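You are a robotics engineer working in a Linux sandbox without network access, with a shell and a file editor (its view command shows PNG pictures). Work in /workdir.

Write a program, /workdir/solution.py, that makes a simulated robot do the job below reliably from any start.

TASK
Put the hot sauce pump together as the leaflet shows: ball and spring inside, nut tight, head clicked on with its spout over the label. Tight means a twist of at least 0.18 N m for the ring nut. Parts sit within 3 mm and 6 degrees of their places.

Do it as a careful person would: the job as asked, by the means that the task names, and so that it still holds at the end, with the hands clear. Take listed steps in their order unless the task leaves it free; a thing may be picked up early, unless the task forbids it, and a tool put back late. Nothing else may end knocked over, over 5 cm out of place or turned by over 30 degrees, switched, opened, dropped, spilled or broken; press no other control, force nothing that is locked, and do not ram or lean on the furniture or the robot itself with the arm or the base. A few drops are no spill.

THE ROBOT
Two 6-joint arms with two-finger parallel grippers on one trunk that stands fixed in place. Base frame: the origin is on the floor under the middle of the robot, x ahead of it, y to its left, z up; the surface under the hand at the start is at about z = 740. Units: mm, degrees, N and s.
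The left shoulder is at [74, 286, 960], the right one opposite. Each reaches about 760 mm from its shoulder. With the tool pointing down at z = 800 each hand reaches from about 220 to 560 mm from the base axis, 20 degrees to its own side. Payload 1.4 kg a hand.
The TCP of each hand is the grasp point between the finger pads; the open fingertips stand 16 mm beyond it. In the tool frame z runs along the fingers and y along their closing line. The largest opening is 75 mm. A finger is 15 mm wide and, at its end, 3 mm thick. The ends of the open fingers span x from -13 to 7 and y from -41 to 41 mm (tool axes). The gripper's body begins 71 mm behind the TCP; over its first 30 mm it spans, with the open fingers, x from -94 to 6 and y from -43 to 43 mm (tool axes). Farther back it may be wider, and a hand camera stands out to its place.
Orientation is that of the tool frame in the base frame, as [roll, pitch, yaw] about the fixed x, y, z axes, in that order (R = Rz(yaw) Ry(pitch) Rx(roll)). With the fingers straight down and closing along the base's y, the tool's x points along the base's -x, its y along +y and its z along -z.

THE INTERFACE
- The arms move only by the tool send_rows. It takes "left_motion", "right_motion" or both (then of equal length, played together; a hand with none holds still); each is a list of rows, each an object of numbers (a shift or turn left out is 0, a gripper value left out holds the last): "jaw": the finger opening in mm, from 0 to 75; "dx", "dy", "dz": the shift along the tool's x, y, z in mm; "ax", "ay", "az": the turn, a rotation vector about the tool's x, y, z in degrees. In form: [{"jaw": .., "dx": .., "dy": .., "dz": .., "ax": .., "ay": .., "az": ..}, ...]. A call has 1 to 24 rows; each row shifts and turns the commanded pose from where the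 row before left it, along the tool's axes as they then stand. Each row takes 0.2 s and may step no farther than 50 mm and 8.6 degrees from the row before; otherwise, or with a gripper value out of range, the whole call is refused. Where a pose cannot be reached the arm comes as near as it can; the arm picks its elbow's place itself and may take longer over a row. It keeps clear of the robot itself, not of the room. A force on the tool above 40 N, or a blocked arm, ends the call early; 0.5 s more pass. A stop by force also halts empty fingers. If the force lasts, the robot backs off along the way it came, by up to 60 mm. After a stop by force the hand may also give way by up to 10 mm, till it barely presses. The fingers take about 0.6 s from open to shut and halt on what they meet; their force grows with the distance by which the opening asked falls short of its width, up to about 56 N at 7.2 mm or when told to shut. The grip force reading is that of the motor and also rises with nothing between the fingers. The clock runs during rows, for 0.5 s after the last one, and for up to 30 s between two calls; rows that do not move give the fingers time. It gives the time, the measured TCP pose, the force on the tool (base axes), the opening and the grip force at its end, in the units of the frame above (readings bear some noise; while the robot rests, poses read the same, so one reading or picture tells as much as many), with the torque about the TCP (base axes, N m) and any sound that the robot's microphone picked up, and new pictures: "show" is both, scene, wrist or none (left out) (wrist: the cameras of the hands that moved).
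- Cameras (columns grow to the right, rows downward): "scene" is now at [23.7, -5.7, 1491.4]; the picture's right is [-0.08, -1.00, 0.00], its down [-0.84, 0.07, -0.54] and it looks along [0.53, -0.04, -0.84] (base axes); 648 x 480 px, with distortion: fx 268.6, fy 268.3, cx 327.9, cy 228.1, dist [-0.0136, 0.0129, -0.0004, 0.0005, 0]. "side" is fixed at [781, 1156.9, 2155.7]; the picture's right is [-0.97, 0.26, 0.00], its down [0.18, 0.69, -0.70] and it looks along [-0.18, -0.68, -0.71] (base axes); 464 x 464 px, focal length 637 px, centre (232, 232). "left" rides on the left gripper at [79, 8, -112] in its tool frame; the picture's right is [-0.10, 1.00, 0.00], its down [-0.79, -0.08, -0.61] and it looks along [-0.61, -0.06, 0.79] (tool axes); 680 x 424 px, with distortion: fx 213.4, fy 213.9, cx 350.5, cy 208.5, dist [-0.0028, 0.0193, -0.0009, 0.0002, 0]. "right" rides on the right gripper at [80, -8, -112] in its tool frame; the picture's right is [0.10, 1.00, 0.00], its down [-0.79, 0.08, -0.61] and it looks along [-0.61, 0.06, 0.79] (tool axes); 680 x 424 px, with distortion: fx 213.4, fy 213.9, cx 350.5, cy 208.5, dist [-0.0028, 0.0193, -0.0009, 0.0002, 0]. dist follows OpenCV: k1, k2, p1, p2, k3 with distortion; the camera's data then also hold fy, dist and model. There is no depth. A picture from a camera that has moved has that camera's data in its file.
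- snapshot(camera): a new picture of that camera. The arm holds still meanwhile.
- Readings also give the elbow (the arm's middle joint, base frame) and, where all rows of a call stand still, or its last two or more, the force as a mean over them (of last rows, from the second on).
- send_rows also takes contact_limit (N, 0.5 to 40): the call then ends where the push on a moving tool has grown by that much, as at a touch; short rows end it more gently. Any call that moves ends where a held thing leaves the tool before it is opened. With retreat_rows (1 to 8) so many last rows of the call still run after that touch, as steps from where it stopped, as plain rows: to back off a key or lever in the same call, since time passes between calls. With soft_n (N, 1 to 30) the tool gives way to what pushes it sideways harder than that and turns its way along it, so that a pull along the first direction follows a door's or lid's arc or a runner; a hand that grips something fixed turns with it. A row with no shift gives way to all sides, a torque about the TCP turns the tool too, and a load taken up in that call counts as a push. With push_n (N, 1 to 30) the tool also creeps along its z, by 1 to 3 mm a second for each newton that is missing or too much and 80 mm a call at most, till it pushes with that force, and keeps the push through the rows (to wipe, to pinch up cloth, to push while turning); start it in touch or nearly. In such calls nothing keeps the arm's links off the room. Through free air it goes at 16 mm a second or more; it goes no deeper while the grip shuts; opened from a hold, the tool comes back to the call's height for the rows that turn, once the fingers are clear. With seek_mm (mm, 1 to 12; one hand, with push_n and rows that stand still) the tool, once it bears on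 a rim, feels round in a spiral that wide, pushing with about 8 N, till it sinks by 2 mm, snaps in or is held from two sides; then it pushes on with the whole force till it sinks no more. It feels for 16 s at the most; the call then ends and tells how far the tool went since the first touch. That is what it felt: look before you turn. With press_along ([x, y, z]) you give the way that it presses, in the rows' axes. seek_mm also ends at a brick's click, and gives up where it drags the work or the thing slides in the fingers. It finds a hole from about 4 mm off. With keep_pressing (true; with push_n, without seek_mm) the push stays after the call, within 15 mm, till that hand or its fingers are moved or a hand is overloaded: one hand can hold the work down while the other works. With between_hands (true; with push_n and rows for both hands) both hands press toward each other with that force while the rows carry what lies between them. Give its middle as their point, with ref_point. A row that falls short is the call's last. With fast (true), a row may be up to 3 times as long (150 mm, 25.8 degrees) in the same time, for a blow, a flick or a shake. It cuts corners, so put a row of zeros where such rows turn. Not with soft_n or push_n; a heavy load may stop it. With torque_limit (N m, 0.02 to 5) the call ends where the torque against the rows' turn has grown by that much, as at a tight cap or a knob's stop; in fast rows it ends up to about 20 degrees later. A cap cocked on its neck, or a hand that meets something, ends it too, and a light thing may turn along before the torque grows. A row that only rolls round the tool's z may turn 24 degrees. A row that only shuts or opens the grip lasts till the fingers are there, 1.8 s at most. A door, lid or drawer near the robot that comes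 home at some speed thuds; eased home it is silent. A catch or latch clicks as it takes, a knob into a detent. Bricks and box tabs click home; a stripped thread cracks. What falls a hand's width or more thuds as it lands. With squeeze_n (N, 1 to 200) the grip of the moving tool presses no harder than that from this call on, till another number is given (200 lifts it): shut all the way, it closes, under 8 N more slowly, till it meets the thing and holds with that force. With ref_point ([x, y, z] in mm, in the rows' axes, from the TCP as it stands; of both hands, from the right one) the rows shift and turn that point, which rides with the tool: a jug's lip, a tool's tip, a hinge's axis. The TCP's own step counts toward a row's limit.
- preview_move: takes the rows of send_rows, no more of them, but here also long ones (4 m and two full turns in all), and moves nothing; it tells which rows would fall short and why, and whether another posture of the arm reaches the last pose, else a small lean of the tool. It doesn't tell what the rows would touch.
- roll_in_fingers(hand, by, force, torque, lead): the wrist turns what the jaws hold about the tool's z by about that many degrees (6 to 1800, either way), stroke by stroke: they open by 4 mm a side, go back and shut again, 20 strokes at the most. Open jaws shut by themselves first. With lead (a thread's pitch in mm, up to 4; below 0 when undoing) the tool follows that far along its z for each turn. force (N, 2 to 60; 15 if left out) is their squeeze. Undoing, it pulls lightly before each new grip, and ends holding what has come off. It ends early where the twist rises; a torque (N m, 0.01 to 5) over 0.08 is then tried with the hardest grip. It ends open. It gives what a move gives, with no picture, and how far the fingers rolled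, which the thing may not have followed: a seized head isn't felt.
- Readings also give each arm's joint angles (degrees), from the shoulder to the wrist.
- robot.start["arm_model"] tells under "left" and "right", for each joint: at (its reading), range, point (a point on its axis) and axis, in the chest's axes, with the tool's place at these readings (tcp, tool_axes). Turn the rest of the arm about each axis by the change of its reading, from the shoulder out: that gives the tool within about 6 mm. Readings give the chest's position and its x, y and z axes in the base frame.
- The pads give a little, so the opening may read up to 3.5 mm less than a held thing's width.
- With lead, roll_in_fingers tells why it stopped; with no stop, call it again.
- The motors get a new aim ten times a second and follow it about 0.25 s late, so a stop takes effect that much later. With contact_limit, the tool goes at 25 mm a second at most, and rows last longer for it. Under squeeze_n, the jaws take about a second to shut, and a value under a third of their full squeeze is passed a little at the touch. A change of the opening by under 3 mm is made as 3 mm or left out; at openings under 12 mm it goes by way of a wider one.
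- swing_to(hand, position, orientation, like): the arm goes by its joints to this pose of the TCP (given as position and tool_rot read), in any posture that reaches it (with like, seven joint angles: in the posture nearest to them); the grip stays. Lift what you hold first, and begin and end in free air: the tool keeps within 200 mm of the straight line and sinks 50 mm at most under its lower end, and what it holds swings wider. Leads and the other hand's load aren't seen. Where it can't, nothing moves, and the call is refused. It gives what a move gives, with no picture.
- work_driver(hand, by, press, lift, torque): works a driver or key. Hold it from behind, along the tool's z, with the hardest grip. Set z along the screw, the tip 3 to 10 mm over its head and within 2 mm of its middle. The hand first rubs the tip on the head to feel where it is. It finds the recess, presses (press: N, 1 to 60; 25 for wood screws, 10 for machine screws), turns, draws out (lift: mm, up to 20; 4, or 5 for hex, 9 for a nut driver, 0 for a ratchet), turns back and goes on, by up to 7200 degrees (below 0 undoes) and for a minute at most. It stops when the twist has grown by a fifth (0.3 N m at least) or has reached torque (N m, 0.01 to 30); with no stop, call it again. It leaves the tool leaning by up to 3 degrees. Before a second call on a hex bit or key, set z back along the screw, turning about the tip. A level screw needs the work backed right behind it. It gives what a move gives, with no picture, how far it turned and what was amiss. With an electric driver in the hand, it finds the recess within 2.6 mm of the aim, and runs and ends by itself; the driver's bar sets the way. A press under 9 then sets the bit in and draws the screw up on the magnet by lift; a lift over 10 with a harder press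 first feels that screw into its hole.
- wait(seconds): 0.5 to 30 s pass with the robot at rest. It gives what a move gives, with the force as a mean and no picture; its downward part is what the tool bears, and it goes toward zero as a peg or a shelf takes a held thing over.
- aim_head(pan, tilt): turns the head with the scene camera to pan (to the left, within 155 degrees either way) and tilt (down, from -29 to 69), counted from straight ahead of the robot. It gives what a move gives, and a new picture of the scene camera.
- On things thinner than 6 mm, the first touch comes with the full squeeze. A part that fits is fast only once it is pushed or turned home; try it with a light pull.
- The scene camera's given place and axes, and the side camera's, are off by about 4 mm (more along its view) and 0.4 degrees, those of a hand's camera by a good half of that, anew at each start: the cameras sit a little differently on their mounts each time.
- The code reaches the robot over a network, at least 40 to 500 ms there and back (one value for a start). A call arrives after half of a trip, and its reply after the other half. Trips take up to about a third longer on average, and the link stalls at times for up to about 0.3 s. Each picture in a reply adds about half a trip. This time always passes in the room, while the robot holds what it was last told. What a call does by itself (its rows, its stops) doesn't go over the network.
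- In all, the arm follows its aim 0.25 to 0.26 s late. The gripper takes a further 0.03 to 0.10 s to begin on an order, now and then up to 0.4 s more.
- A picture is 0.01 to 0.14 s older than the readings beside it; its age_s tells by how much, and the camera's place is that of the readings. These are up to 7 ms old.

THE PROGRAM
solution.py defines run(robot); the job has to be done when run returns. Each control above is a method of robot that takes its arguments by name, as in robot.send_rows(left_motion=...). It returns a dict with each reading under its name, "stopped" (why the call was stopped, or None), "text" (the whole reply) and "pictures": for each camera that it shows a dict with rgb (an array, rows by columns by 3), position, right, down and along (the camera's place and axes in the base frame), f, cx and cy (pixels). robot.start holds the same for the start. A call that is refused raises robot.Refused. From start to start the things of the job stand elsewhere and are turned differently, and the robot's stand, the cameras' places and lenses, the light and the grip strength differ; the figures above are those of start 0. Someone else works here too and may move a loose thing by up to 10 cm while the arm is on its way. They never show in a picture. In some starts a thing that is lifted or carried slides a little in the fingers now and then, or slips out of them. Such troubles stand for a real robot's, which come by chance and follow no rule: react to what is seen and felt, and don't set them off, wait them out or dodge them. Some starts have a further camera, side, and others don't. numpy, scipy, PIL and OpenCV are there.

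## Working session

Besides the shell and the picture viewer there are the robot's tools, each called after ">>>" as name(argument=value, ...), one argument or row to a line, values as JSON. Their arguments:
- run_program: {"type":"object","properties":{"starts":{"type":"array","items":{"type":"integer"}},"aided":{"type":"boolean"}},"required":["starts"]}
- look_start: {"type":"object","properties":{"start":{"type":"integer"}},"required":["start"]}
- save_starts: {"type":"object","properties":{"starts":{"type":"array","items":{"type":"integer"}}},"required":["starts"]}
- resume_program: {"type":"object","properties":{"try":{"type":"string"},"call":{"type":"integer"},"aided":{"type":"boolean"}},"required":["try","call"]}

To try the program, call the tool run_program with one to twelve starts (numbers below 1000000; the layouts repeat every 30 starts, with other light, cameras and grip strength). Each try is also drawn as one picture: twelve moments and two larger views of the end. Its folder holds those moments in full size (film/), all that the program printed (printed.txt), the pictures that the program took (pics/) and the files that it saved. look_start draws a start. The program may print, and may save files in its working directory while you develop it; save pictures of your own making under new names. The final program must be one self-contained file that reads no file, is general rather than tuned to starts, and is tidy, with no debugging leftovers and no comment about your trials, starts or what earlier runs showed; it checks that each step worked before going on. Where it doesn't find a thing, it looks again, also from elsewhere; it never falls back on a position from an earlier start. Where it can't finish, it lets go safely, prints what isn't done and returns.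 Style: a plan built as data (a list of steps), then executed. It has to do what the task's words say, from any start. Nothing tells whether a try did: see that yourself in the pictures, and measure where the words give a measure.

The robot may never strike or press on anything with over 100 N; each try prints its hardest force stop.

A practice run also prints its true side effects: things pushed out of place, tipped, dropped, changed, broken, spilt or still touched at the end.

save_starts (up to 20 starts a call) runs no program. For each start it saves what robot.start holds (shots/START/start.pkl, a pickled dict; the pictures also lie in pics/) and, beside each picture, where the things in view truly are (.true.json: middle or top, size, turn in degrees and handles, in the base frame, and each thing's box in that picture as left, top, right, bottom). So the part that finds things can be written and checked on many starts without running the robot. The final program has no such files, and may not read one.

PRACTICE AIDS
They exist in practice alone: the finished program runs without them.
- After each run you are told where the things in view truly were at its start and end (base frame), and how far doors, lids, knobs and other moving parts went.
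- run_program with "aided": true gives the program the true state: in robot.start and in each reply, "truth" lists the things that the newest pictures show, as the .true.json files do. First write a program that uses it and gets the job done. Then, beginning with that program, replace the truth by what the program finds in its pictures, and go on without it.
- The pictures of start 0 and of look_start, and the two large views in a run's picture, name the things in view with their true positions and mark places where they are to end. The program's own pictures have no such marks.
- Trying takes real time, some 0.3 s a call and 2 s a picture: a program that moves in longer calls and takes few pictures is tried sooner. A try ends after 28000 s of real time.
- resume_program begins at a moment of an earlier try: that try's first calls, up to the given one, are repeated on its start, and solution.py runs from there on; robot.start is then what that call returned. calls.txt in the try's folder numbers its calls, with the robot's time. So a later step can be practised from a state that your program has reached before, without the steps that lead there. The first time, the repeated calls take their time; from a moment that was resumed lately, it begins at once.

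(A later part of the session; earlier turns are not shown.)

```bash
cd /workdir && cat src/i_eyes.py src/j_find.py src/k_scout.py
```

```text
# --------------------------------------------------------------------------- looking

TRACKING_RANGE = 430.0


class Eyes:
    def __init__(self, rig, world):
        self.rig, self.world = rig, world
        self.finger_fits = dict.fromkeys(HANDS, 0)
        self.view, self.scores, self.open_view = None, {}, {}
        self.ignored = {LEAFLET}
        for hand in HANDS:
            picture = rig.reply["pictures"][hand]
            axes = Rotation.from_matrix(np.c_[picture["right"], picture["down"], picture["along"]]).as_matrix()
            seat = inverse(rig.read_pose(hand)) @ frame(picture["position"], axes)
            world.put(camera_of(hand), world.pose(hand) @ seat, CAMERA_SEAT, hand)

    def develop(self, hand):
        """The hand's picture in the latest reply, with its own gripper left out."""
        world, opening = self.world, self.rig.width(hand)
        view = View(self.rig.reply["pictures"][hand])
        if self.finger_fits[hand] < 4 and opening > 70:
            fit = world.fit(view, hand, hand, finger_outline(opening))
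            if fit.score > 0.55:
                world.absorb(hand, hand, fit)
                self.finger_fits[hand] += 1
        view.cover([carry(inverse(world.nodes[camera_of(hand)].pose), hull) for hull in gripper_hulls(opening)])
        if opening > 70:
            self.open_view[hand] = view
        return view

    def study(self, hand, ignore=None):
        """Bring what is known up to date from the latest picture; gives the score of each thing that it should show."""
        world = self.world
        self.view, self.scores = self.develop(hand), {}
        for name in world.known():
            if world.nodes[name].parent in HANDS:
                world.slacken(name, 0.06)
            distance = norm(world.seen_from(name, camera_of(hand))[0][:3, 3])
            if name not in self.ignored and name != ignore and distance < TRACKING_RANGE:
                self.track(hand, name)
        return self.scores

    def track(self, hand, name):
        """Fit a thing where it is expected; if it is loose and fits badly there, also a little way off."""
        world = self.world
        fit = world.fit(self.view, hand, name)
        if fit.edges is None or fit.edges.share < 0.2:
            return
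        if fit.score < 0.68 and world.nodes[name].parent not in KINDS:
            strict = world.cov.copy()
            world.slacken(name)
            if world.nodes[name].parent is None and max(self.scores.values(), default=0) < 0.68:
                world.slacken(hand)
            shifted = world.fit(self.view, hand, name)
            if shifted.score > max(fit.score + 0.07, 0.5):
                fit = shifted
            else:
                world.cov = strict
        self.scores[name] = fit.score
        if fit.score > GOOD_FIT:
            world.absorb(hand, name, fit)

    def look(self, hand):
        self.rig.hold(hand, show="wrist")
        return self.study(hand)


# --------------------------------------------------------------------------- finding things
# Each picture's cue is laid over level slices above the table and averaged with the other pictures'.
# Where a slice shows the thing's cross-section, its edges are fitted to tell whether it is really there.

CELL = 3.0
WORK_AREA = np.array([(190.0, -660.0), (860.0, 560.0)])
GROUND = np.stack(np.meshgrid(*[np.arange(low, high, CELL) for low, high in WORK_AREA.T], [TABLE], indexing="ij"), -1)[:, :, 0]
SEARCH_RANGE = 680.0
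LEAFLET_FROM = 560.0


def cue_image(view, cue, table_colour):
    red, green, blue = np.moveaxis(view.colour / table_colour + 0.05, -1, 0)
    if cue == "dark":
        return step_up(-np.maximum.reduce([red, green, blue]), -0.72, 0.1)
    if cue == "white":
        return step_up(np.minimum.reduce([red, green, blue]), 1.22, 0.1)
    if cue == "red":
        return step_up(1 - green / red, 0.3, 0.1) * step_up(blue / green, 0.8, 0.1)
    if cue == "blue":
        return step_up(1 - red / blue, 0.25, 0.1)
    if cue == "bench":
        return np.maximum(step_up(1 - blue / red, 0.2, 0.08), step_up(1 - np.maximum(red, blue) / green, 0.1, 0.05))
    return step_up(view.texture, 0.55, 0.3)


def stances(name):
    """Poses in which a thing may rest over the origin, each with the heights at which to look for it."""
    kind = KINDS[name]
    yaws = np.arange(-125, -55, 2.5) if name == LEAFLET else np.arange(0, kind.symmetry or 1, 7.5)
    found = [(frame(axes=turn(yaw * Z)), kind.levels) for yaw in yaws]
    if kind.lying:
        found += [(frame(axes=turn(yaw * Z)) @ on_side(name), (round(kind.lying[0] - 2),)) for yaw in range(0, 360, 15)]
    return found


def cross_section(name, stance, level):
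    """Weights that compare a slice's cells within the thing with those around it."""
    kind = KINDS[name]
    reach = int((max(kind.radius, kind.height / 2 * is_lying(stance)) + 24) / CELL)
    cells = CELL * np.stack(np.mgrid[-reach:reach + 1, -reach:reach + 1], -1)
    shape = Shape(kind.shape.solids[:1]) if name in BULKY else kind.shape
    outside = shape.distance(carry(inverse(stance), np.dstack([cells, np.full(cells.shape[:2], level)])))
    within, around = outside < 1, (outside > 7) & (outside < 17)
    return (within / within.sum()).astype(np.float32), (around / around.sum()).astype(np.float32)


def slice_at(cells, evidence):
    """The share of the pictures that show the cue, and that show a bench, at each cell."""
    sums = np.tile((0.02, 0.0, 0.1), cells.shape[:2] + (1,))
    for view, back, images in evidence:
        ahead = carry(back, cells)
        distance = np.linalg.norm(ahead, axis=-1)
        seen = (distance < SEARCH_RANGE) & (ahead[..., 2] > 0.42 * distance)
        values = sampled(images, view.pixels(ahead[seen]))
        values[:, :2] *= values[:, 2:]
        sums[seen] += values * nearness(distance[seen])[:, None]
    return (sums[..., :2] / sums[..., 2:]).astype(np.float32)


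def nearness(distance):
    return (400 / np.maximum(distance, 240)) ** 2


@dataclass
class Shot:
    hand: str
    joints: np.ndarray
    view: View


@dataclass
class Candidate:
    pose: np.ndarray
    match: float        # how well the slices show it
    score: float = 0.0  # how well its edges fit

    def rating(self):
        return self.score + 0.25 * self.match


def distinct(name, a, b):
    """Whether two poses of a thing differ by more than a fit would make up."""
    kind = KINDS[name]
    step = gap(a @ frame(kind.height / 2 * Z), b @ frame(kind.height / 2 * Z))
    turned = abs(wrap(step[5], kind.symmetry)) if kind.symmetry else angle_between(a[:3, 2], b[:3, 2])
    return norm(np.r_[step[:3] / 22, turned / 45]) > 1


class Finder:
    def __init__(self, world):
        self.world = world

    def floors(self, name):
        """The cells of each level surface on which a thing may stand, and which of them are free."""
        world = self.world
        others = world.standing()
        raised = -world.nodes[JAR].pose[2, 3] if world.nodes[JAR].parent == name else 0.0
        floors = [(GROUND + raised * Z, GROUND[..., 0] > (LEAFLET_FROM if name == LEAFLET else 0))]
        for other in others:
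            if KINDS[other].plate and name not in BULKY:
                pose = world.pose(other)
                i, j = np.maximum((pose[:2, 3] - 130 - WORK_AREA[0]) // CELL, 0).astype(int)
                cells = GROUND[i:i + 87, j:j + 87] + (pose[2, 3] + KINDS[other].plate - TABLE) * Z
                floors.append((cells, KINDS[other].shape.solids[0].across(carry(inverse(pose), cells)) < 4))
        for cells, free in floors:
            for other in others:
                free &= KINDS[other].shape.distance(carry(inverse(world.pose(other)), cells + 7 * Z)) > 3.5
        return floors

    def unexplained(self, shot, cue):
        """The part of a picture that shows neither the gripper nor anything known, flat tops apart."""
        world, free = self.world, shot.view.free.copy()
        for name in world.known():
            pose, kind = inverse(world.camera_at(shot)) @ world.pose(name), KINDS[name]
            for solid in kind.shape.solids[:1 if name == BOARD else None]:
                ahead = carry(pose, Shape([solid]).edges(inverse(pose)[:3, 3], 6.0)[0])
                ahead = ahead[(ahead[:, 2] > 20) & (np.linalg.norm(ahead[:, :2], axis=1) < 6 * ahead[:, 2])]
                if len(ahead) > 2:
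                    hull = cv2.convexHull(np.round(shot.view.pixels(ahead)).astype(np.int32))
                    cv2.polylines(free, [hull], True, 0, 9)
                    if not (kind.plate and solid is kind.shape.solids[0] and cue != kind.cue):
                        cv2.fillConvexPoly(free, hull, 0)
        return free

    def evidence(self, shots, cue):
        """For each picture: its view, the base frame in its camera's, and the images of the cue, of the benches
        beside the table and of what is unexplained."""
        found = []
        for shot in shots:
            table_colour = self.table_colour(shot)
            images = [cue_image(shot.view, key, table_colour) for key in (cue, "bench")] + [self.unexplained(shot, cue)]
            found.append((shot.view, inverse(self.world.camera_at(shot)), np.dstack(images).astype(np.float32)))
        return found

    def table_colour(self, shot):
        ahead = carry(inverse(self.world.camera_at(shot)), GROUND[20:160:6, 30:-30:6])
        pixels = shot.view.pixels(ahead[shot.view.shows(ahead)])
        return np.median(sampled(shot.view.colour, pixels) if len(pixels) > 20 else shot.view.colour[:200].reshape(-1, 3), 0)

    def guesses(self, name, shots, middle, radius):
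        """The likeliest poses of a thing within the radius of a place: standing, lying, or showing only its foot."""
        evidence, options = self.evidence(shots, KINDS[name].cue), stances(name)
        peaks = {"standing": [], "foot": [], "lying": []}
        for cells, free in self.floors(name):
            free &= np.linalg.norm((cells - middle)[..., :2], axis=-1) < radius
            slices = {z: slice_at(cells + z * Z, evidence) for z in {z for _, levels in options for z in levels}}
            for stance, levels in options:
                sections = [cross_section(name, stance, level) for level in levels]
                matches = [cv2.filter2D(slices[z][..., 0], -1, a - b) for z, (a, b) in zip(levels, sections)]
                on_bench = cv2.filter2D(slices[levels[0]][..., 1], -1, sections[0][1])
                sorts = {"lying" if is_lying(stance) else "standing": np.mean(matches, 0)}
                sorts.update({"foot": matches[0]} if len(levels) > 1 else {})
                for sort, match in sorts.items():
                    match = free * (match - on_bench)
                    tops = (match == ndimage.maximum_filter(match, 9)) & (match > max(0.6 * match.max(), 0.12))
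                    peaks[sort] += [Candidate(frame(cells[i, j]) @ stance, match[i, j])
                                    for i, j in np.argwhere(tops[4:-4, 4:-4]) + 4]
        found = []
        for most, group in zip((4, 3, 3), peaks.values()):
            group.sort(key=lambda peak: -peak.match)
            room = len(found) + most
            for peak in group:
                if len(found) < room and peak.match > 0.65 * group[0].match:
                    if all(distinct(name, peak.pose, other.pose) for other in found):
                        found.append(peak)
        return found

    def trial(self, name, pose, shots, most):
        """A copy of the world with the thing fitted to the pictures that show it best, and their mean score."""
        world = copy.deepcopy(self.world)
        world.put(name, pose, ON_TABLE)
        kind, ranked, total, weights = KINDS[name], [], 0.0, 0.05
        for shot in shots:
            ahead = inverse(world.camera_at(shot)) @ pose
            if norm(ahead[:3, 3]) < SEARCH_RANGE:
                world.revisit(shot)
                share = edges_in(shot.view, kind.shape, ahead, world.blockers(camera_of(shot.hand), name), 6.0).share
                ranked.append((share ** 2 * nearness(norm(ahead[:3, 3])), shot))
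        for weight, shot in sorted(ranked, key=lambda entry: -entry[0])[:most]:
            if weight > 0.08:
                world.revisit(shot)
                fit = world.fit(shot.view, shot.hand, name)
                if fit.score > GOOD_FIT:
                    world.absorb(shot.hand, name, fit)
                total, weights = total + weight * fit.score, weights + weight
        for hand in HANDS:
            world.revisit(Shot(hand, self.world.joints[hand], None))
        return total / weights, world

    def candidates(self, name, shots, middle, radius):
        """The poses at which the pictures may show a thing that is not known, the best first."""
        found = self.guesses(name, shots, middle, radius)
        for candidate in found:
            candidate.score, world = self.trial(name, candidate.pose, shots, 4)
            candidate.pose = world.pose(name)
        return sorted(found, key=lambda candidate: -candidate.rating())

    def accept(self, name, pose, shots):
        self.world.adopt(self.trial(name, pose, shots, 12)[1])

    def label_vote(self, shots):
        """Above zero if the pictures show the label on the side of the jar where it is expected, or none opposite."""
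        vote = 0.0
        for side in (1, -1):
            red, weight = 0.0, 0.0
            for shot in shots:
                pose = inverse(self.world.camera_at(shot)) @ self.world.pose(JAR)
                ahead = carry(pose, LABEL * (side, side, 1))
                facing = side * pose[:3, 1] @ unit(ahead.mean(0))
                seen = shot.view.shows(ahead)
                if facing > 0.1 and seen.sum() > 6:
                    image = cue_image(shot.view, "red", self.table_colour(shot))
                    red += facing * sampled(image, shot.view.pixels(ahead[seen])).sum() / len(seen)
                    weight += facing * seen.mean()
            vote += side * (red - 0.2 * weight) / max(weight, 1.0)
        return vote


# --------------------------------------------------------------------------- going round and searching

# Heading toward the middle, reach, height, tilt and roll of the tool for a first look over the table.
SURVEY = ((-25, 300, 1000, 2, 0), (-12, 430, 1000, 14, 15), (20, 440, 1000, 15, -10),
          (22, 260, 1000, -2, 0), (45, 420, 1000, 12, -35), (55, 330, 980, 0, 35))
OUTLOOKS = [(heading, reach, height, np.interp(reach, (300, 540), (0, 35)), roll) for heading, reach, height, roll in
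            itertools.product(range(-45, 76, 15), range(220, 541, 80), (905, 990), (-55, 0, 55))]
NEARBY = 170.0
SURE_FIT = 0.56


def outlook(hand, heading, reach, height, tilt, roll):
    m = MIRROR[hand]
    place = flat(SHOULDER[hand]) + reach * toward(m * heading) + height * Z
    return posture_for(hand, frame(place, pointing(m * heading, tilt) @ turn(m * roll * Z)))


class Scout:
    def __init__(self, robot):
        self.world = World()
        self.rig = Rig(robot, self.world)
        self.eyes = Eyes(self.rig, self.world)
        self.planner = Planner(self.world)
        self.finder = Finder(self.world)
        self.last_seen = {}

    def note(self, *things):
        pass

    def travel(self, hand, posture, **options):
        rig = self.rig
        if room_in_joints(posture) < -2:
            raise Trouble(f"the {hand} arm cannot reach that far")
        rig.trim[hand] = np.zeros(6)
        rig.play(hand, self.planner.route(hand, rig.goal[hand], posture, rig.width(hand)), **options)

    def is_parked(self, hand):
        return np.abs(self.rig.goal[hand] - PARKED).max() < 5

    def park(self, hand):
        if not self.is_parked(hand):
            self.travel(hand, PARKED)
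            self.rig.anchor(hand)

    def go_to(self, hand, pose):
        """Make way for a hand, take it to a pose and look from there."""
        self.park(other_hand(hand))
        self.travel(hand, posture_for(hand, pose))
        self.rig.anchor(hand)
        return self.settle(hand, pose, fade=8)

    def settle(self, hand, pose, ignore=None, **options):
        """Ease to a pose in free air and look from there."""
        self.rig.ease(hand, pose, show="wrist", **options)
        self.rig.learn_sag(hand)
        return self.eyes.study(hand, ignore)

    def tour(self, stops):
        """A picture from each of these hands and postures."""
        shots = []
        for hand, posture in sorted(stops, key=lambda stop: (stop[0], stop[1][0])):
            self.park(other_hand(hand))
            if self.rig.width(hand) < OPEN - 3:
                self.rig.set_jaw(hand, OPEN)
            self.travel(hand, posture, show="wrist")
            self.eyes.study(hand)
            shots.append(Shot(hand, self.world.joints[hand], self.eyes.view))
        return shots

    def best_outlooks(self, points, count):
        """Hands and postures that between them see the points from close by and from several sides."""
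        world, obstacles, stops, sight = self.world, self.planner.obstacles(), [], []
        for hand in HANDS:
            postures = np.array([outlook(hand, *entry) for entry in OUTLOOKS])
            postures = postures[room_in_joints(postures) > 5]
            for posture in postures[self.planner.clearance(hand, postures, hand_spheres(OPEN), obstacles) > 28]:
                camera = tool_pose(hand, posture) @ world.nodes[camera_of(hand)].pose
                ahead = carry(inverse(camera), points)
                seen = self.eyes.open_view[hand].shows(ahead)
                for name in world.standing():
                    back = inverse(world.pose(name))
                    seen[seen] = KINDS[name].shape.depth(carry(back, camera[:3, 3]), carry(back, points[seen])) < 0.5
                stops.append((hand, posture))
                sight.append(seen * np.minimum(230 / np.linalg.norm(ahead, axis=1), 1) ** 2)
        chosen, sight, wanted = [], np.array(sight), np.ones(len(points))
        places = np.array([tool_pose(*stop)[:3, 3] for stop in stops])
        for _ in range(count):
            best = (sight @ wanted).argmax()
            chosen.append(stops[best])
            wanted = wanted * (1 - 0.7 * sight[best])
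            sight[np.linalg.norm(places - places[best], axis=1) < 70] *= 0.1
        return chosen

    def lose(self, name):
        """Note that a thing, with all that it carries, is not where it was thought to be."""
        world = self.world
        self.last_seen[name] = place = world.pose(name)[:3, 3]
        if name == world.root(JAR):
            top = max(world.pose(part)[2, 3] + KINDS[part].height for part in world.known() if world.root(part) == name)
            self.planner.shunned[name] = (Shape([Round(195, TABLE, top)]), frame(flat(place)), math.inf)
        world.forget(name)

    def search(self, name):
        """Unless a thing is known, look for it: round its last place, then all over the table. Tells if it is known."""
        world, shots = self.world, []
        likely = self.last_seen.get(name, world.pose(BOARD)[:3, 3] if BOARD in world.known() else None)
        for middle, radius, count in ((likely, NEARBY, 5), (TABLE * Z, math.inf, 14)):
            if name not in world.known() and middle is not None:
                cells = GROUND[:170:10, ::10].reshape(-1, 3) + 20 * Z
                cells = cells[np.linalg.norm((cells - middle)[:, :2], axis=1) < 0.7 * radius]
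                shots += self.tour(self.best_outlooks(cells, count)) if len(cells) else []
                self.identify(name, shots, middle, radius)
        return name in world.known()

    def locate(self, name):
        if not self.search(name):
            raise Trouble(f"the {name} is nowhere to be seen")

    def identify(self, name, shots, middle=TABLE * Z, radius=math.inf):
        """Find a thing in the pictures; where they leave a doubt, closer ones are added to them."""
        found = self.finder.candidates(name, shots, middle, radius)
        self.note("found", name, found)
        rivals = [other for other in found if other.rating() > found[0].rating() - 0.12][:3]
        if found and (found[0].score < SURE_FIT or any(distinct(name, found[0].pose, other.pose) for other in rivals)):
            places = np.array([carry(other.pose, KINDS[name].height / 2 * Z) for other in rivals])
            shots += self.tour(self.best_outlooks(places, 4))
            found = self.finder.candidates(name, shots, middle, radius)
            self.note("found", name, found)
        if found and found[0].score > GOOD_FIT + 0.05:
            self.finder.accept(name, found[0].pose, shots)
            self.planner.shunned.pop(name, None)
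            if name == self.world.root(JAR):
                self.find_label(shots)

    def find_label(self, shots):
        """Turn the jar's frame so that the label is on its -y side."""
        world, vote = self.world, self.finder.label_vote(shots)
        if abs(vote) < 0.1:
            sides = carry(world.pose(JAR), [(0, -85, 65), (0, 85, 65)])
            vote = self.finder.label_vote(shots + self.tour(self.best_outlooks(sides, 4)))
        self.note("label vote", vote)
        if vote < 0:
            node = world.nodes[world.root(JAR)]
            node.pose = node.pose @ frame(axes=turn(180 * Z))

    def survey(self):
        rig = self.rig
        for hand in HANDS:
            rig.anchor(hand)
            rig.play(hand, spaced(hand, [rig.goal[hand], np.r_[PARKED[0], RAISED[1:]]]))
            self.park(hand)
        shots = self.tour([(hand, outlook(hand, *entry)) for hand in HANDS for entry in SURVEY])
        for name in KINDS:
            if name == LEAFLET:
                for guess in self.finder.guesses(name, shots, TABLE * Z, math.inf)[:1]:
                    self.world.put(name, guess.pose, ON_TABLE)
            elif name not in self.world.known():
                self.identify(name, shots)
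        for name in KINDS:
            if KINDS[name].pinch:
                self.locate(name)
```

```bash
cd /workdir && cat src/l_handling.py
```

```text
# --------------------------------------------------------------------------- taking, carrying and putting down

IN_HAND = (0.8, 0.25, 0.8, 0.6, 1.5, 1.0)
PUT_DOWN = (3.0, 3.0, 0.15, 0.1, 0.1, 3.0)
PICK_TOLERANCE = (1.8, 2.5, 1.6)
JAR_FRICTION = 6.0


class Handler(Scout):
    def __init__(self, robot):
        super().__init__(robot)
        self.pinch = dict.fromkeys(HANDS)

    def expect(self, hand, name):
        """Make sure that the latest picture, or one from close by, shows a thing where it should be."""
        start = self.rig.target(hand)
        for shift in ((0, 0, 0), (12, 0, -10), (0, 10, -15)):
            if any(shift):
                self.settle(hand, start @ frame(shift), fade=6)
            if self.eyes.scores.get(name, 0) > GOOD_FIT:
                return
        self.give_lost(name)

    def give_lost(self, name):
        if self.world.nodes[name].parent is None:
            self.lose(name)
        raise Trouble(f"the {name} is not where it was")

    def holds(self, hand):
        pinch = self.pinch[hand]
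        return pinch is not None and max(pinch.width - 5, 0.4 * pinch.width) < self.rig.width(hand) < pinch.width + 3.5

    def close_on(self, name, move):
        """Bring the open fingers round a thing, watching it, and shut them."""
        hand, rig, world = move.hand, self.rig, self.world

        def tool(back=0.0):
            return world.pose(name) @ move.grip @ frame(-back * Z)

        rig.set_jaw(hand, wide_opening(move.pinch))
        self.go_to(hand, tool(HOVER))
        self.expect(hand, name)
        self.settle(hand, tool(HOVER / 2), fade=10)
        self.expect(hand, name)
        for attempt in range(6):
            scores = self.settle(hand, tool(), shake=0.9)
            miss = carry(inverse(world.pose(hand)), tool()[:3, 3])
            self.note("pick miss", miss)
            if scores.get(name, 1) < GLIMPSE:
                self.give_lost(name)
            if (np.abs(miss) < np.multiply(PICK_TOLERANCE, 1 + 0.15 * attempt + (name == JAR))).all():
                break
        self.pinch[hand] = move.pinch
        rig.set_jaw(hand, 0, squeeze_n=move.pinch.squeeze)
        rig.hold(hand, 2)
        self.note("grip", rig.width(hand), rig.reply[hand + "_grip_force"])
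        if not self.holds(hand):
            raise Trouble(f"the fingers did not close on the {name}")

    def pick(self, name, move):
        hand, rig, world = move.hand, self.rig, self.world
        self.close_on(name, move)
        pose, tool = world.pose(name), world.pose(hand)
        off_middle = carry(inverse(tool) @ pose, move.pinch.height * Z)[1]
        world.put(name, moved(pose, -off_middle * tool[:3, 1]), IN_HAND, hand)
        self.lift(hand, name, LIFT)

    def lift(self, hand, name, least):
        """Raise the held thing straight up, until it is clear of all that it was in or on."""
        world, foot = self.world, self.world.pose(name)[:3, 3]
        tops = [world.pose(other)[2, 3] + KINDS[other].height for other in world.standing()
                if norm(flat(world.pose(other)[:3, 3] - foot)) < 20]
        rise = max([least] + [top + 15 - foot[2] for top in tops])
        self.settle(hand, moved(self.rig.target(hand), rise * Z), pace=4, fade=6)
        self.check_hold(hand, name)

    def check_hold(self, hand, name):
        if not self.holds(hand):
            raise Trouble(f"the {name} slipped out of the fingers")

    def inspect(self, hand, name):
        """Make sure that the latest picture, or another, shows how the held thing sits in the fingers."""
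        self.check_hold(hand, name)
        if self.eyes.scores.get(name, 0) < GOOD_FIT and name != BALL:
            self.world.slacken(name, 1.5)
            if self.eyes.look(hand).get(name, 0) < GOOD_FIT:
                raise Trouble(f"the {name} has slid in the fingers")

    def tool_for(self, hand, name, goal):
        """The tool pose that brings the held thing to the goal."""
        return goal @ inverse(self.world.nodes[name].pose)

    def miss(self, name, goal):
        return gap(self.world.pose(name), goal)

    def withdraw(self, hand, distance=HOVER):
        """Draw the hand back along its fingers, or else straight up, and look."""
        start = self.rig.target(hand)
        ways = [start @ frame(-share * distance * Z) for share in (1, 0.6)] + [moved(start, 0.6 * distance * Z), start]
        pose = next(pose for pose in ways if room_in_joints(posture_for(hand, pose)) > 0 or pose is start)
        self.rig.trim[hand] = np.zeros(6)
        return self.settle(hand, pose, pace=5, fade=4, shake=0.8)

    def let_go(self, hand, name, pose, spread, parent=None):
        """Open the fingers, draw back, and tell whether the thing is seen at this pose."""
        opening = wide_opening(self.pinch[hand])
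        self.rig.set_jaw(hand, min(self.pinch[hand].width + 8, opening))
        self.rig.set_jaw(hand, opening)
        self.pinch[hand] = None
        self.world.put(name, pose, spread, parent)
        return self.withdraw(hand).get(name, 0) > GOOD_FIT

    def set_down(self, hand, name, goal):
        def above(height):
            return moved(goal, height * Z)

        self.go_to(hand, self.tool_for(hand, name, above(LIFT - 5)))
        self.check_hold(hand, name)
        self.settle(hand, self.tool_for(hand, name, above(7)), fade=10)
        for depth in (0.5, 2.5, 5, 8):
            self.rig.ease(hand, self.tool_for(hand, name, above(-depth)), pace=2, shake=0.7, fade=6, show="wrist")
            self.eyes.study(hand)
            self.note("set down", self.miss(name, goal))
            if self.miss(name, goal)[2] < 1:
                break
        if not self.let_go(hand, name, moved(goal, flat(self.miss(name, goal))), PUT_DOWN):
            self.expect(hand, name)

    def relay(self, name, hands, **options):
        """Stand a thing at a free place near these hands."""
        self.locate(name)
        move = self.planner.relay(name, hands, **options)
        if not move.hand:
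            raise Trouble(f"neither hand can move the {name}")
        self.note("relay", name, move.hand, move.cost, move.goal()[:2, 3], angle_between(move.grip[:3, 2], -Z))
        self.pick(name, move)
        self.set_down(move.hand, name, move.goal())

    def drag_jar(self, end):
        """Slide the jar toward a place, as far as one grip on its wall takes it."""
        rig, world, move = self.rig, self.world, self.planner.best_drag(end)
        if not move.hand:
            raise Trouble("neither hand can reach the jar")
        hand = move.hand
        self.note("drag", hand, move.cost, move.grip[:3, 3], angle_between(move.grip[:3, 2], -Z), move.goal()[:2, 3])
        self.close_on(JAR, move)
        start, grip = world.pose(hand), inverse(world.pose(hand)) @ world.pose(JAR)
        way = flat(move.goal()[:3, 3] - world.pose(JAR)[:3, 3])
        count, lag = math.ceil(norm(way) / 45), np.zeros(3)
        for share in np.minimum(np.arange(1, count + 2) / count, 1):
            pose = moved(start, share * way)
            force = JAR_FRICTION * unit(way) + 2 * Z + 0.2 * lag
            rig.ease(hand, pose, pace=5, shake=0.6, fade=2, force=force)
            world.put(JAR, on_table(world.pose(hand) @ grip), ON_TABLE)
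            behind = flat(gap(pose, world.pose(hand)))
            self.note("dragged", gap(pose, world.pose(hand)), force, rig.reply[hand + "_wrist_force"])
            lag += behind
            if norm(behind) > 45 or norm(lag) > 80 or not self.holds(hand):
                break
        rig.goal[hand] = world.posture(hand)
        rig.ease(hand, rig.target(hand), fade=8)
        if not self.let_go(hand, JAR, on_table(world.pose(hand) @ grip), ON_TABLE):
            self.expect(hand, JAR)

    def fetch_jar(self):
        """Bring the jar to where an arm can stand over it; parts in its way are stood aside first."""
        for _ in range(12):
            self.locate(JAR)
            pose = self.world.pose(JAR)
            stops, blocking = self.planner.jar_path()
            self.note("jar path", np.array(stops)[:, :2].tolist(), blocking)
            ahead = [stop for stop in stops if norm(stop - pose[:3, 3]) > 20]
            if not ahead:
                return
            if blocking:
                lane = [self.planner.obstacle(JAR, frame(place, pose[:3, :3]))
                        for a, b in zip(stops, stops[1:]) for place in np.linspace(a, b, int(norm(b - a) / 30) + 2)]
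                self.relay(blocking[0], HANDS, reserved=lane)
            else:
                self.drag_jar(ahead[0])
        raise Trouble("the jar does not come within reach")

    def recover(self):
        """After trouble: put down what is still held, and take the hands out of the way."""
        for hand in HANDS:
            name = self.world.held_by(hand)
            self.rig.hold(hand)
            if name and self.holds(hand):
                self.rig.anchor(hand)
                self.lift(hand, name, 0)
                self.set_down(hand, name, self.planner.resting_place(hand, name))
            elif not self.is_parked(hand):
                if name:
                    self.lose(name)
                if self.pinch[hand]:
                    self.rig.set_jaw(hand, max(wide_opening(self.pinch[hand]), self.rig.width(hand) + 8))
                self.pinch[hand] = None
                self.withdraw(hand)
                self.rig.anchor(hand)
```

```bash
cd /workdir && cat src/m_assembly.py src/n_main.py; cat dev/hook.py dev/d1.py
```

```text
# --------------------------------------------------------------------------- putting the pump together

BLOCKED = 5.2           # a part that stays this far above its aim rests on something
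JUST_RELEASED = (1.5, 1.5, 3.0, 1.5, 1.5, 3.0)
SEATED = (0.6, 0.6, 0.3, 0.2, 0.2, 4.0)
# Parts whose outline is lost in the barrel: the radius and height of a ring in there that each of them lights up,
# and how bright that ring is then at least, against the barrel's wall.
INSIDE = {BALL: (3.0, 18.0, 0.4), SPRING: (11.5, 29.0, 0.54)}
NUT_TORQUE = 0.25
NUT_PITCH = 3.0
NUT_LEVELS = (25.0, 16.0)       # on the thread's start, and home
HEAD_PUSHES = (10, 16, 21, 25, 29, 33, 37, 44, 52, 60)
SPOUT_PLAY = 2.5


@dataclass
class Fitting:
    """How a part goes to its place. Each level is a height of the part's foot in the frame of its base."""
    part: str
    base: str
    mouth: float            # the level at which it is lined up, just short of entering
    play: float             # how far off the axis it may be there
    way: tuple              # the levels that it has to get down to
    further: tuple          # levels that it is taken to if it goes freely; it drops the rest of the way
    seat: float
    guide: str = None       # the part on whose axis it is lined up, if that is not its base
    steepest: float = 20.0  # the tool's greatest tilt


class Worker(Handler):
    def __init__(self, robot):
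        super().__init__(robot)
        self.released = np.zeros(3)     # how far off its seat's axis the latest part was let go
        self.clicked = False

    def level(self, base, height, spin=0.0, guide=None):
        """The upright pose at a level, in line with the middle of the guide's top, turned from the jar by the spin."""
        world, guide = self.world, guide or base
        place = flat(carry(world.pose(guide), KINDS[guide].height * Z)) + (world.pose(base)[2, 3] + height) * Z
        return frame(place, on_table(world.pose(JAR))[:3, :3] @ turn(spin * Z))

    def fetch(self, fitting):
        """A move that takes a part to its place; where there is none, the part is first stood within easy reach."""
        name, last = fitting.part, (fitting.mouth, *fitting.way, *fitting.further)[-1]
        goals = [self.level(fitting.base, last, spin) for spin in np.arange(0, 360, KINDS[name].symmetry or 360)]

        def direct(pose):
            return self.planner.best_move(name, pose, goals, fitting.mouth - last + 20, fitting.steepest)

        for _ in range(4):
            self.locate(name)
            move = direct(self.world.pose(name))
            if move.hand:
                return move
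            hands = [hand for hand in HANDS if reach_to(hand, goals[0][:3, 3]) < 450]
            self.relay(name, hands or HANDS, onward=lambda pose: direct(pose).cost)
        raise Trouble(f"the {name} cannot be brought to the jar")

    def insert(self, fitting, move):
        """Line the held part up and lower it, trying again where it catches."""
        hand, name, root = move.hand, fitting.part, self.world.root(JAR)
        spin = turn_of(self.level(JAR, 0)[:3, :3].T @ move.goal()[:3, :3])[2]

        def goal(height):
            return self.level(fitting.base, height, spin, fitting.guide)

        def bring(height, **options):
            """Ease the part to a level; gives what it misses that by."""
            self.rig.ease(hand, self.tool_for(hand, name, goal(height)), show="wrist", **options)
            if height >= fitting.mouth:
                self.rig.learn_sag(hand)
            self.eyes.study(hand, name if name in INSIDE else None)
            self.check_hold(hand, name)
            self.note("brought", height, self.miss(name, goal(height)))
            return self.miss(name, goal(height))

        def sinks(height):
            return bring(height, pace=1.5, shake=0.9, fade=6)[2] < BLOCKED

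        def feels_in(height):
            self.rig.feel_down(hand)
            self.eyes.look(hand)
            return sinks(height)

        for attempt in range(4):
            vantage = self.planner.vantage(hand, name, self.tool_for(hand, name, goal(fitting.mouth + 25)))
            score = self.go_to(hand, vantage).get(root, 0)
            self.inspect(hand, name)
            bring(fitting.mouth + 20, pace=10, fade=8)
            if max(score, self.eyes.scores.get(root, 0)) < GOOD_FIT:
                self.lose(root)
                raise Trouble("the jar is not where it was")
            for tries in range(8):
                miss = bring(fitting.mouth)
                if norm(miss[:2]) < fitting.play * (1 + 0.1 * tries) and abs(miss[2]) < 3:
                    break
            if all(sinks(height) or (attempt and name not in INSIDE and feels_in(height)) for height in fitting.way):
                all(map(sinks, fitting.further))
                return
            bring(fitting.mouth + 25, pace=3)
        raise Trouble(f"the {name} does not go in")

    def press_home(self, hand, fitting):
        """Press the held head down, harder and harder, until it clicks on."""
        rig, name, seat = self.rig, fitting.part, self.level(fitting.base, fitting.seat)
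        tool, rig.sounds = self.tool_for(hand, name, seat), ""
        for push in HEAD_PUSHES:
            try:
                rig.ease(hand, tool, shake=0.3, fade=4, force=-push * Z)
            except Trouble:
                rig.anchor(hand)
            self.note("pressed", push, rig.reply[hand + "_wrist_force"], rig.sounds)
            self.check_hold(hand, name)
            if "snap" in rig.sounds or "click" in rig.sounds:
                break
        else:
            self.settle(hand, moved(tool, 9 * Z), pace=2)
            if self.miss(name, self.level(fitting.base, fitting.seat))[2] > BLOCKED:
                raise Trouble(f"the {name} does not click on")
        self.clicked = True
        self.world.put(name, self.level(fitting.base, fitting.seat), JUST_RELEASED, fitting.base)
        rig.ease(hand, moved(tool, Z), fade=8)

    def install(self, fitting):
        """Take a part to its place and let go of it there."""
        name, world, move = fitting.part, self.world, self.fetch(fitting)
        self.note("fit", name, move.hand, move.cost, angle_between(move.grip[:3, 2], -Z))
        self.pick(name, move)
        try:
            self.insert(fitting, move)
            if name == HEAD:
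                self.press_home(move.hand, fitting)
        except Trouble:
            off_axis = flat(self.miss(name, self.level(fitting.base, 0))) if fitting.base in world.known() else 99 * X
            if self.holds(move.hand) or norm(off_axis) > 12:
                raise
            print(f"The {name} slipped out over its place.")
        seat = self.level(fitting.base, fitting.seat)
        self.released = np.clip(flat(self.miss(name, seat)), -0.8, 0.8)
        self.eyes.ignored |= {name} & set(INSIDE)
        self.let_go(move.hand, name, moved(seat, self.released), JUST_RELEASED, fitting.base)

    def shows_inside(self, name):
        """Look straight down the barrel; tells whether a part shows in it."""
        world, top, options = self.world, self.level(BARREL, 104)[:3, 3], []
        for hand in HANDS:
            axes = pointing(HEADINGS[:, None], (-10, -20)).reshape(-1, 3, 3)
            tools = frames(top + 140 * Z - axes @ world.nodes[camera_of(hand)].pose[:3, 3], axes)
            costs = self.planner.costs(hand, tools, 0, OPEN, self.planner.obstacles())
            options.append((costs.min() + 5 * self.is_parked(hand), hand, tools[costs.argmin()]))
        cost, hand, tool = min(options, key=lambda option: option[0])
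        if not np.isfinite(cost):
            return False
        self.go_to(hand, tool)
        view, barrel = self.eyes.view, world.seen_from(BARREL, camera_of(hand))[0]
        radius, height, least = INSIDE[name]
        ring, wall = (sampled(view.colour, view.pixels(carry(barrel, r * spokes(24) + z * Z))).mean()
                      for r, z in ((radius, height), (14.2, 70)))
        self.note("inside", name, ring / wall, wall)
        return ring > least * wall

    def shows_outside(self, name):
        """Tell whether the latest picture, or one of a few others, shows a part about where it should be."""
        top = carry(self.world.pose(name), (KINDS[name].height + 6) * Z)
        if self.eyes.scores.get(name, 0) < GLIMPSE:
            for stop in self.best_outlooks(top[None], 2):
                self.tour([stop])
                if self.eyes.scores.get(name, 0) > GLIMPSE:
                    break
        return self.eyes.scores.get(name, 0) > GLIMPSE

    def confirm(self, fitting):
        """Make sure that a part has got to its seat: it is seen there, or else it is nowhere else."""
        name, world = fitting.part, self.world
        seen = self.shows_inside(name) if name in INSIDE else self.shows_outside(name)
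        miss = self.miss(name, self.level(fitting.base, fitting.seat))
        self.note("confirm", name, seen, self.eyes.scores.get(name), miss)
        self.eyes.ignored.discard(name)
        if not seen:
            self.lose(name)
            if name in (LID, HEAD) or self.search(name):
                raise Trouble(f"the {name} has missed its place")
        elif norm(miss[:3]) > 6 or norm(miss[3:5]) > (2.5 if name == LID else 7) or (name == HEAD and not self.clicked):
            world.put(name, world.pose(name), JUST_RELEASED)
            raise Trouble(f"the {name} does not sit right")

    def fit(self, fitting):
        """Put a part in its place. Once the lid is on, the jar and the parts are tracked by it."""
        name, world = fitting.part, self.world
        self.locate(world.root(JAR))
        if world.nodes[name].parent != fitting.base:
            self.install(fitting)
        if name != HEAD or not self.clicked:
            self.confirm(fitting)
        if name == LID:
            jar = on_table(world.pose(LID))
            world.put(LID, moved(jar, fitting.seat * Z), ON_TABLE)
            world.put(JAR, jar, np.full(6, 0.01), LID)
        else:
            world.put(name, moved(self.level(fitting.base, fitting.seat), self.released), SEATED, fitting.base)
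        self.eyes.ignored |= {JAR, name} - {LID, BARREL, HEAD}

    def roll_nut(self, hand, degrees):
        """Turn the nut between the fingers; tells whether its twist has stopped them."""
        rig, world = self.rig, self.world
        reply = rig.take(rig.robot.roll_in_fingers(
            hand=hand, by=degrees, force=25, torque=NUT_TORQUE, lead=math.copysign(NUT_PITCH, degrees)))
        rig.lose_aim(hand)
        rig.anchor(hand)
        height = world.nodes[NUT].pose[2, 3] - math.copysign(reply["fingers rolled"], degrees) * NUT_PITCH / 360
        world.nodes[NUT].pose[2, 3] = np.clip(height, NUT_LEVELS[1], NUT_LEVELS[0])
        self.note("rolled", reply["fingers rolled"], height, rig.sounds)
        return "twist" in (reply["stopped"] or "")

    def tighten(self):
        """Screw the nut down until its twist stops the fingers twice running; if it binds early, back it off."""
        rig, world, stops = self.rig, self.world, 0
        self.locate(LID)
        hand = min(HANDS, key=lambda hand: reach_to(hand, world.pose(NUT)[:3, 3]))
        axes = pointing(bearing(world.pose(NUT)[:3, 3] - SHOULDER[hand]), 0)

        def tool(above=0.0):
            return frame(carry(world.pose(NUT), (KINDS[NUT].height + above) * Z), axes)

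        def centre():
            for _ in range(3):
                self.settle(hand, tool())
                if norm(gap(world.pose(hand), tool())[:3]) < 2:
                    break

        rig.set_jaw(hand, OPEN)
        self.go_to(hand, tool(HOVER))
        self.expect(hand, LID)
        for _ in range(9):
            centre()
            stops = stops + 1 if self.roll_nut(hand, 300) else 0
            if self.eyes.look(hand).get(LID, 0) < GOOD_FIT:
                rig.set_jaw(hand, OPEN)
                self.withdraw(hand)
                self.expect(hand, LID)
            if stops == 2:
                break
        cocked = stops == 2 and world.nodes[NUT].pose[2, 3] > NUT_LEVELS[1] + 3.5
        if cocked:
            centre()
            self.roll_nut(hand, -120 - (NUT_LEVELS[0] - world.nodes[NUT].pose[2, 3]) * 360 / NUT_PITCH)
        rig.set_jaw(hand, OPEN)
        self.settle(hand, tool())
        self.withdraw(hand)
        if cocked or stops < 2:
            raise Trouble("the nut binds early" if cocked else "the nut does not tighten")

    def aim_spout(self):
        """Look at the spout from above, and turn the head while it is not over the label."""
        rig, world = self.rig, self.world
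        for _ in range(4):
            self.locate(LID)
            move = self.planner.best_move(HEAD, world.pose(HEAD), [self.level(HEAD, 0)], 0, 20)
            if not move.hand:
                raise Trouble("neither hand can reach the head")
            self.go_to(move.hand, world.pose(HEAD) @ move.grip @ frame(-HOVER * Z))
            self.expect(move.hand, HEAD)
            self.note("spout", self.miss(HEAD, self.level(HEAD, 0)), world.nodes[HEAD].pose[:3, 3])
            if abs(self.miss(HEAD, self.level(HEAD, 0))[5]) < SPOUT_PLAY:
                return
            self.close_on(HEAD, move)
            tool = self.level(HEAD, 0) @ inverse(world.pose(HEAD)) @ world.pose(move.hand)
            rig.ease(move.hand, tool)
            self.let_go(move.hand, HEAD, self.level(HEAD, 0), SEATED, LID)
        raise Trouble("the spout does not stay over the label")

    def clear_hands(self):
        for hand in HANDS:
            self.park(hand)

    def give_up(self):
        self.recover()
        self.clear_hands()


# --------------------------------------------------------------------------- the job

ATTEMPTS = 6


@dataclass
class Step:
    what: str
    skill: callable
    fitting: Fitting = None


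PLAN = [
    Step("find the parts", Worker.survey),
    Step("bring the jar within reach", Worker.fetch_jar),
    Step("put the lid on the jar", Worker.fit,
         Fitting(LID, JAR, mouth=118, play=1.0, way=(104,), further=(), seat=105)),
    Step("put the barrel into the lid", Worker.fit,
         Fitting(BARREL, LID, mouth=35, play=1.2, way=(22, 9, -3, -16), further=(-35, -55), seat=-71)),
    Step("drop the ball into the barrel", Worker.fit,
         Fitting(BALL, BARREL, mouth=108, play=2.0, way=(), further=(), seat=11, steepest=50)),
    Step("put the spring into the barrel", Worker.fit,
         Fitting(SPRING, BARREL, mouth=109, play=1.0, way=(96,), further=(87,), seat=31)),
    Step("put the plunger into the barrel", Worker.fit,
         Fitting(PLUNGER, BARREL, mouth=109, play=0.7, way=(96, 84), further=(72,), seat=71)),
    Step("set the ring nut on the neck", Worker.fit,
         Fitting(NUT, LID, mouth=86, play=0.7, way=(70, 55, 38, 23), further=(), seat=25, guide=PLUNGER)),
    Step("tighten the ring nut", Worker.tighten),
    Step("put the portion collar over the rod", Worker.fit,
         Fitting(COLLAR, LID, mouth=86, play=0.8, way=(73, 56, 43), further=(37,), seat=37)),
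    Step("click the head on", Worker.fit,
         Fitting(HEAD, LID, mouth=86, play=0.6, way=(73,), further=(), seat=66)),
    Step("turn the spout over the label", Worker.aim_spout),
    Step("take the hands away", Worker.clear_hands),
]


def carry_out(worker, step):
    """Try a step until it works, recovering in between; tells whether it did."""
    for attempt in range(ATTEMPTS):
        try:
            if attempt:
                worker.recover()
            step.skill(worker, *[step.fitting] if step.fitting else [])
            return True
        except (Trouble, worker.rig.robot.Refused, ValueError) as trouble:
            print(f"{step.what}: {trouble}")
    return False


def run(robot):
    worker = Worker(robot)
    for index, step in enumerate(PLAN):
        if not carry_out(worker, step):
            print("Not done: " + "; ".join(step.what for step in PLAN[index:]) + ".")
            carry_out(worker, Step("let go and take the hands away", Worker.give_up))
            return
    print("The pump is together.")

# ======================= development hooks
import sys, os, pickle, time, traceback
np.set_printoptions(precision=2, suppress=True, linewidth=170)
NAME={'steel sauce jar':JAR,'pump lid':LID,'pump barrel':BARREL,'valve ball':BALL,'pump spring':SPRING,'pump plunger':PLUNGER,'ring nut':NUT,'portion collar':COLLAR,'spout head':HEAD,'drying board':BOARD,'pump leaflet':LEAFLET}
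def tpose(t):
    T=frame([*t['centre'][:2],t['foot_top_z'][0]],turn(Z*t['yaw']))
    if t['name']=='pump leaflet': return T@frame([0,-96.5,0])
    return T@frame([0,42.5,0]) if t['name']=='spout head' else T
import types
_m=sys.modules['sol']=types.ModuleType('sol')
for _k,_v in list(globals().items()):
    if isinstance(_v,type) and _v.__module__==__name__: _v.__module__='sol'; setattr(_m,_k,_v)
class Dev: studying=False; n=0; calls=0; truth={}; log=[]; fits={}; worker=None; keep=True
class Proxy:
    def __init__(s,r): s._r=r; s.start=r.start; s.Refused=r.Refused; s.upd(r.start)
    def upd(s,x):
        for t in x.get('truth',[]) or []: Dev.truth[NAME.get(t['name'],t['name'])]=t
    def __getattr__(s,k):
        f=getattr(s._r,k)
        def g(**a):
            Dev.calls+=1; x=f(**a); s.upd(x)
            import re
            m=re.findall(r'(?im)^.*(?:sound|heard|click|thud|crack).*$',x.get('text',''))
            if m: print('   SOUND',m)
            if x.get('stopped'): print('   STOPPED',k,x['stopped'])
            return x
        return g
def tt(*names): return ' | '.join('%s %s z%s yaw%s tilt%s'%(n,[int(c) for c in Dev.truth[n]['centre'][:2]],[int(c) for c in Dev.truth[n]['foot_top_z']],Dev.truth[n]['yaw'],Dev.truth[n]['tilt']) for n in names if n in Dev.truth)
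Candidate.__repr__=lambda c:'(%d %d %d m%.2f s%.2f%s)'%(*c.pose[:3,3],c.match,c.score,' L'*int(is_lying(c.pose)))
def _note(self,*a): print('  [%d %.0fs]'%(Dev.calls,self.rig.reply['clock']),*a); sys.stdout.flush()
Scout.note=_note
_fit=World.fit
def _f(self,view,hand,name,shape=None):
    f=_fit(self,view,hand,name,shape)
    if name not in Dev.fits or not Dev.studying: Dev.fits[name]=f
    elif f.score>max(Dev.fits[name].score+.07,.5): print('      shifted',name,'%.2f->%.2f'%(Dev.fits[name].score,f.score),gap(f.pose,Dev.fits[name].pose)); Dev.fits[name]=f
    return f
World.fit=_f
_study=Eyes.study
def _s(self,hand,*a,**k):
    Dev.fits={}; Dev.n+=1
    if Dev.keep: pickle.dump((hand,{k:v for k,v in self.rig.reply.items() if k!='pictures'}|{'pictures':{hand:self.rig.reply['pictures'][hand]}},self.world),open('w%03d.pkl'%Dev.n,'wb'))
    Dev.studying=True; r=_study(self,hand,*a,**k); v=self.view; Dev.studying=False
    im=cv2.resize((255*(v.colour[:,:,::-1]/255.)**.75).astype(np.uint8),None,fx=2,fy=2,interpolation=cv2.INTER_CUBIC)
    for n,f in Dev.fits.items():
        if f.edges is None: continue
        for p in f.edges.pixels*2+.5: cv2.circle(im,tuple((p*8).astype(int)),7,(0,255,0) if f.score>GOOD_FIT else (255,0,255),-1,cv2.LINE_AA,3)
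    cv2.imwrite('o%03d.jpg'%Dev.n,im[::-1,::-1],[1,88])
    print('    pic',Dev.n,hand[0],' '.join('%s %.2f'%x for x in self.scores.items())); return r
Eyes.study=_s
def _bare(v):
    v=copy.copy(v); v.__dict__={k:x for k,x in v.__dict__.items() if k in ('focal','centre','lens','free')}; return v
def ckpt(w,tag):
    r=w.rig.robot; w.rig.robot=None; v=w.eyes.view; w.eyes.view=None; ov=w.eyes.open_view; w.eyes.open_view={h:_bare(x) for h,x in ov.items()}
    pickle.dump(w,open('ck_%s.pkl'%tag,'wb')); w.rig.robot=r; w.eyes.view=v; w.eyes.open_view=ov; print('CKPT',tag,'call',Dev.calls); sys.stdout.flush()
def restore(robot,path):
    w=pickle.load(open(path,'rb')); w.rig.robot=robot; return w
def begin(robot):
    sys.stdout=open('out.txt','w',buffering=1); return Proxy(robot)
def from_truth(w):
    for n,t in Dev.truth.items():
        if n in KINDS and n not in w.world.known(): w.world.put(n,tpose(t),ON_TABLE)
_sag=Rig.learn_sag
def _ls(self,hand):
    0 and print('      sag goal',self.goal[hand].round(0),'short',self.goal[hand]-self.world.joints[hand]-self.world.error[hand][:6],'trim',self.trim[hand]); _sag(self,hand)
Rig.learn_sag=_ls
def refresh(w):
    w.rig.hold('right',show='both')
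    for n in w.world.known():
        if w.world.nodes[n].parent is None and n in Dev.truth and norm(tpose(Dev.truth[n])[:2,3]-w.world.pose(n)[:2,3])>25: print('MOVED',n); w.world.put(n,tpose(Dev.truth[n]),ON_TABLE)


_carry_out=carry_out
def carry_out(worker,step):
    print('=====',step.what); t=time.process_time(); r=_carry_out(worker,step)
    n=step.fitting.part if step.fitting else HEAD if 'spout' in step.what else JAR
    print('  TRUTH',tt(*(KINDS if step in (PLAN[0],PLAN[-1]) else dict.fromkeys([n,JAR,PLUNGER if n in (NUT,COLLAR,HEAD) else n,NUT if 'nut' in step.what else n]))).replace(' | ','\n     | ' if step in (PLAN[0],PLAN[-1]) else ' | '),'cpu %.0f'%(time.process_time()-t))
    if step is PLAN[0]: print('  FOUND',' | '.join('%s %s'%(k,worker.world.pose(k)[:2,3].round()) for k in worker.world.known()))
    if step in PLAN: ckpt(worker,str(PLAN.index(step)))
    return r
for _c,_k,_i in ((Handler,'pick',0),(Handler,'set_down',1),(Handler,'drag_jar',None)):
    def _w(f=getattr(_c,_k),k=_k,i=_i):
        def g(self,*a,**kw):
            try: return f(self,*a,**kw)
            finally: print('   after',k,tt(JAR if i is None else a[i]))
        return g
    setattr(_c,_k,_w())
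_ti=Trouble.__init__
def _tinit(s,*a): _ti(s,*a); print('  !! TROUBLE',*a,'@',' < '.join(f.name for f in traceback.extract_stack()[-2:-8:-1] if f.name not in ('g','_s')))
Trouble.__init__=_tinit
_rec=Handler.recover
def _r2(self):
    e=sys.exc_info(); print('  recover; truth:',tt(*[n for n in KINDS if n not in (LEAFLET,BOARD)])); return _rec(self)
Handler.recover=_r2
_run=run
def run(robot):
    robot=begin(robot)
    try: _run(robot)
    except Exception: traceback.print_exc(file=sys.stdout)
```

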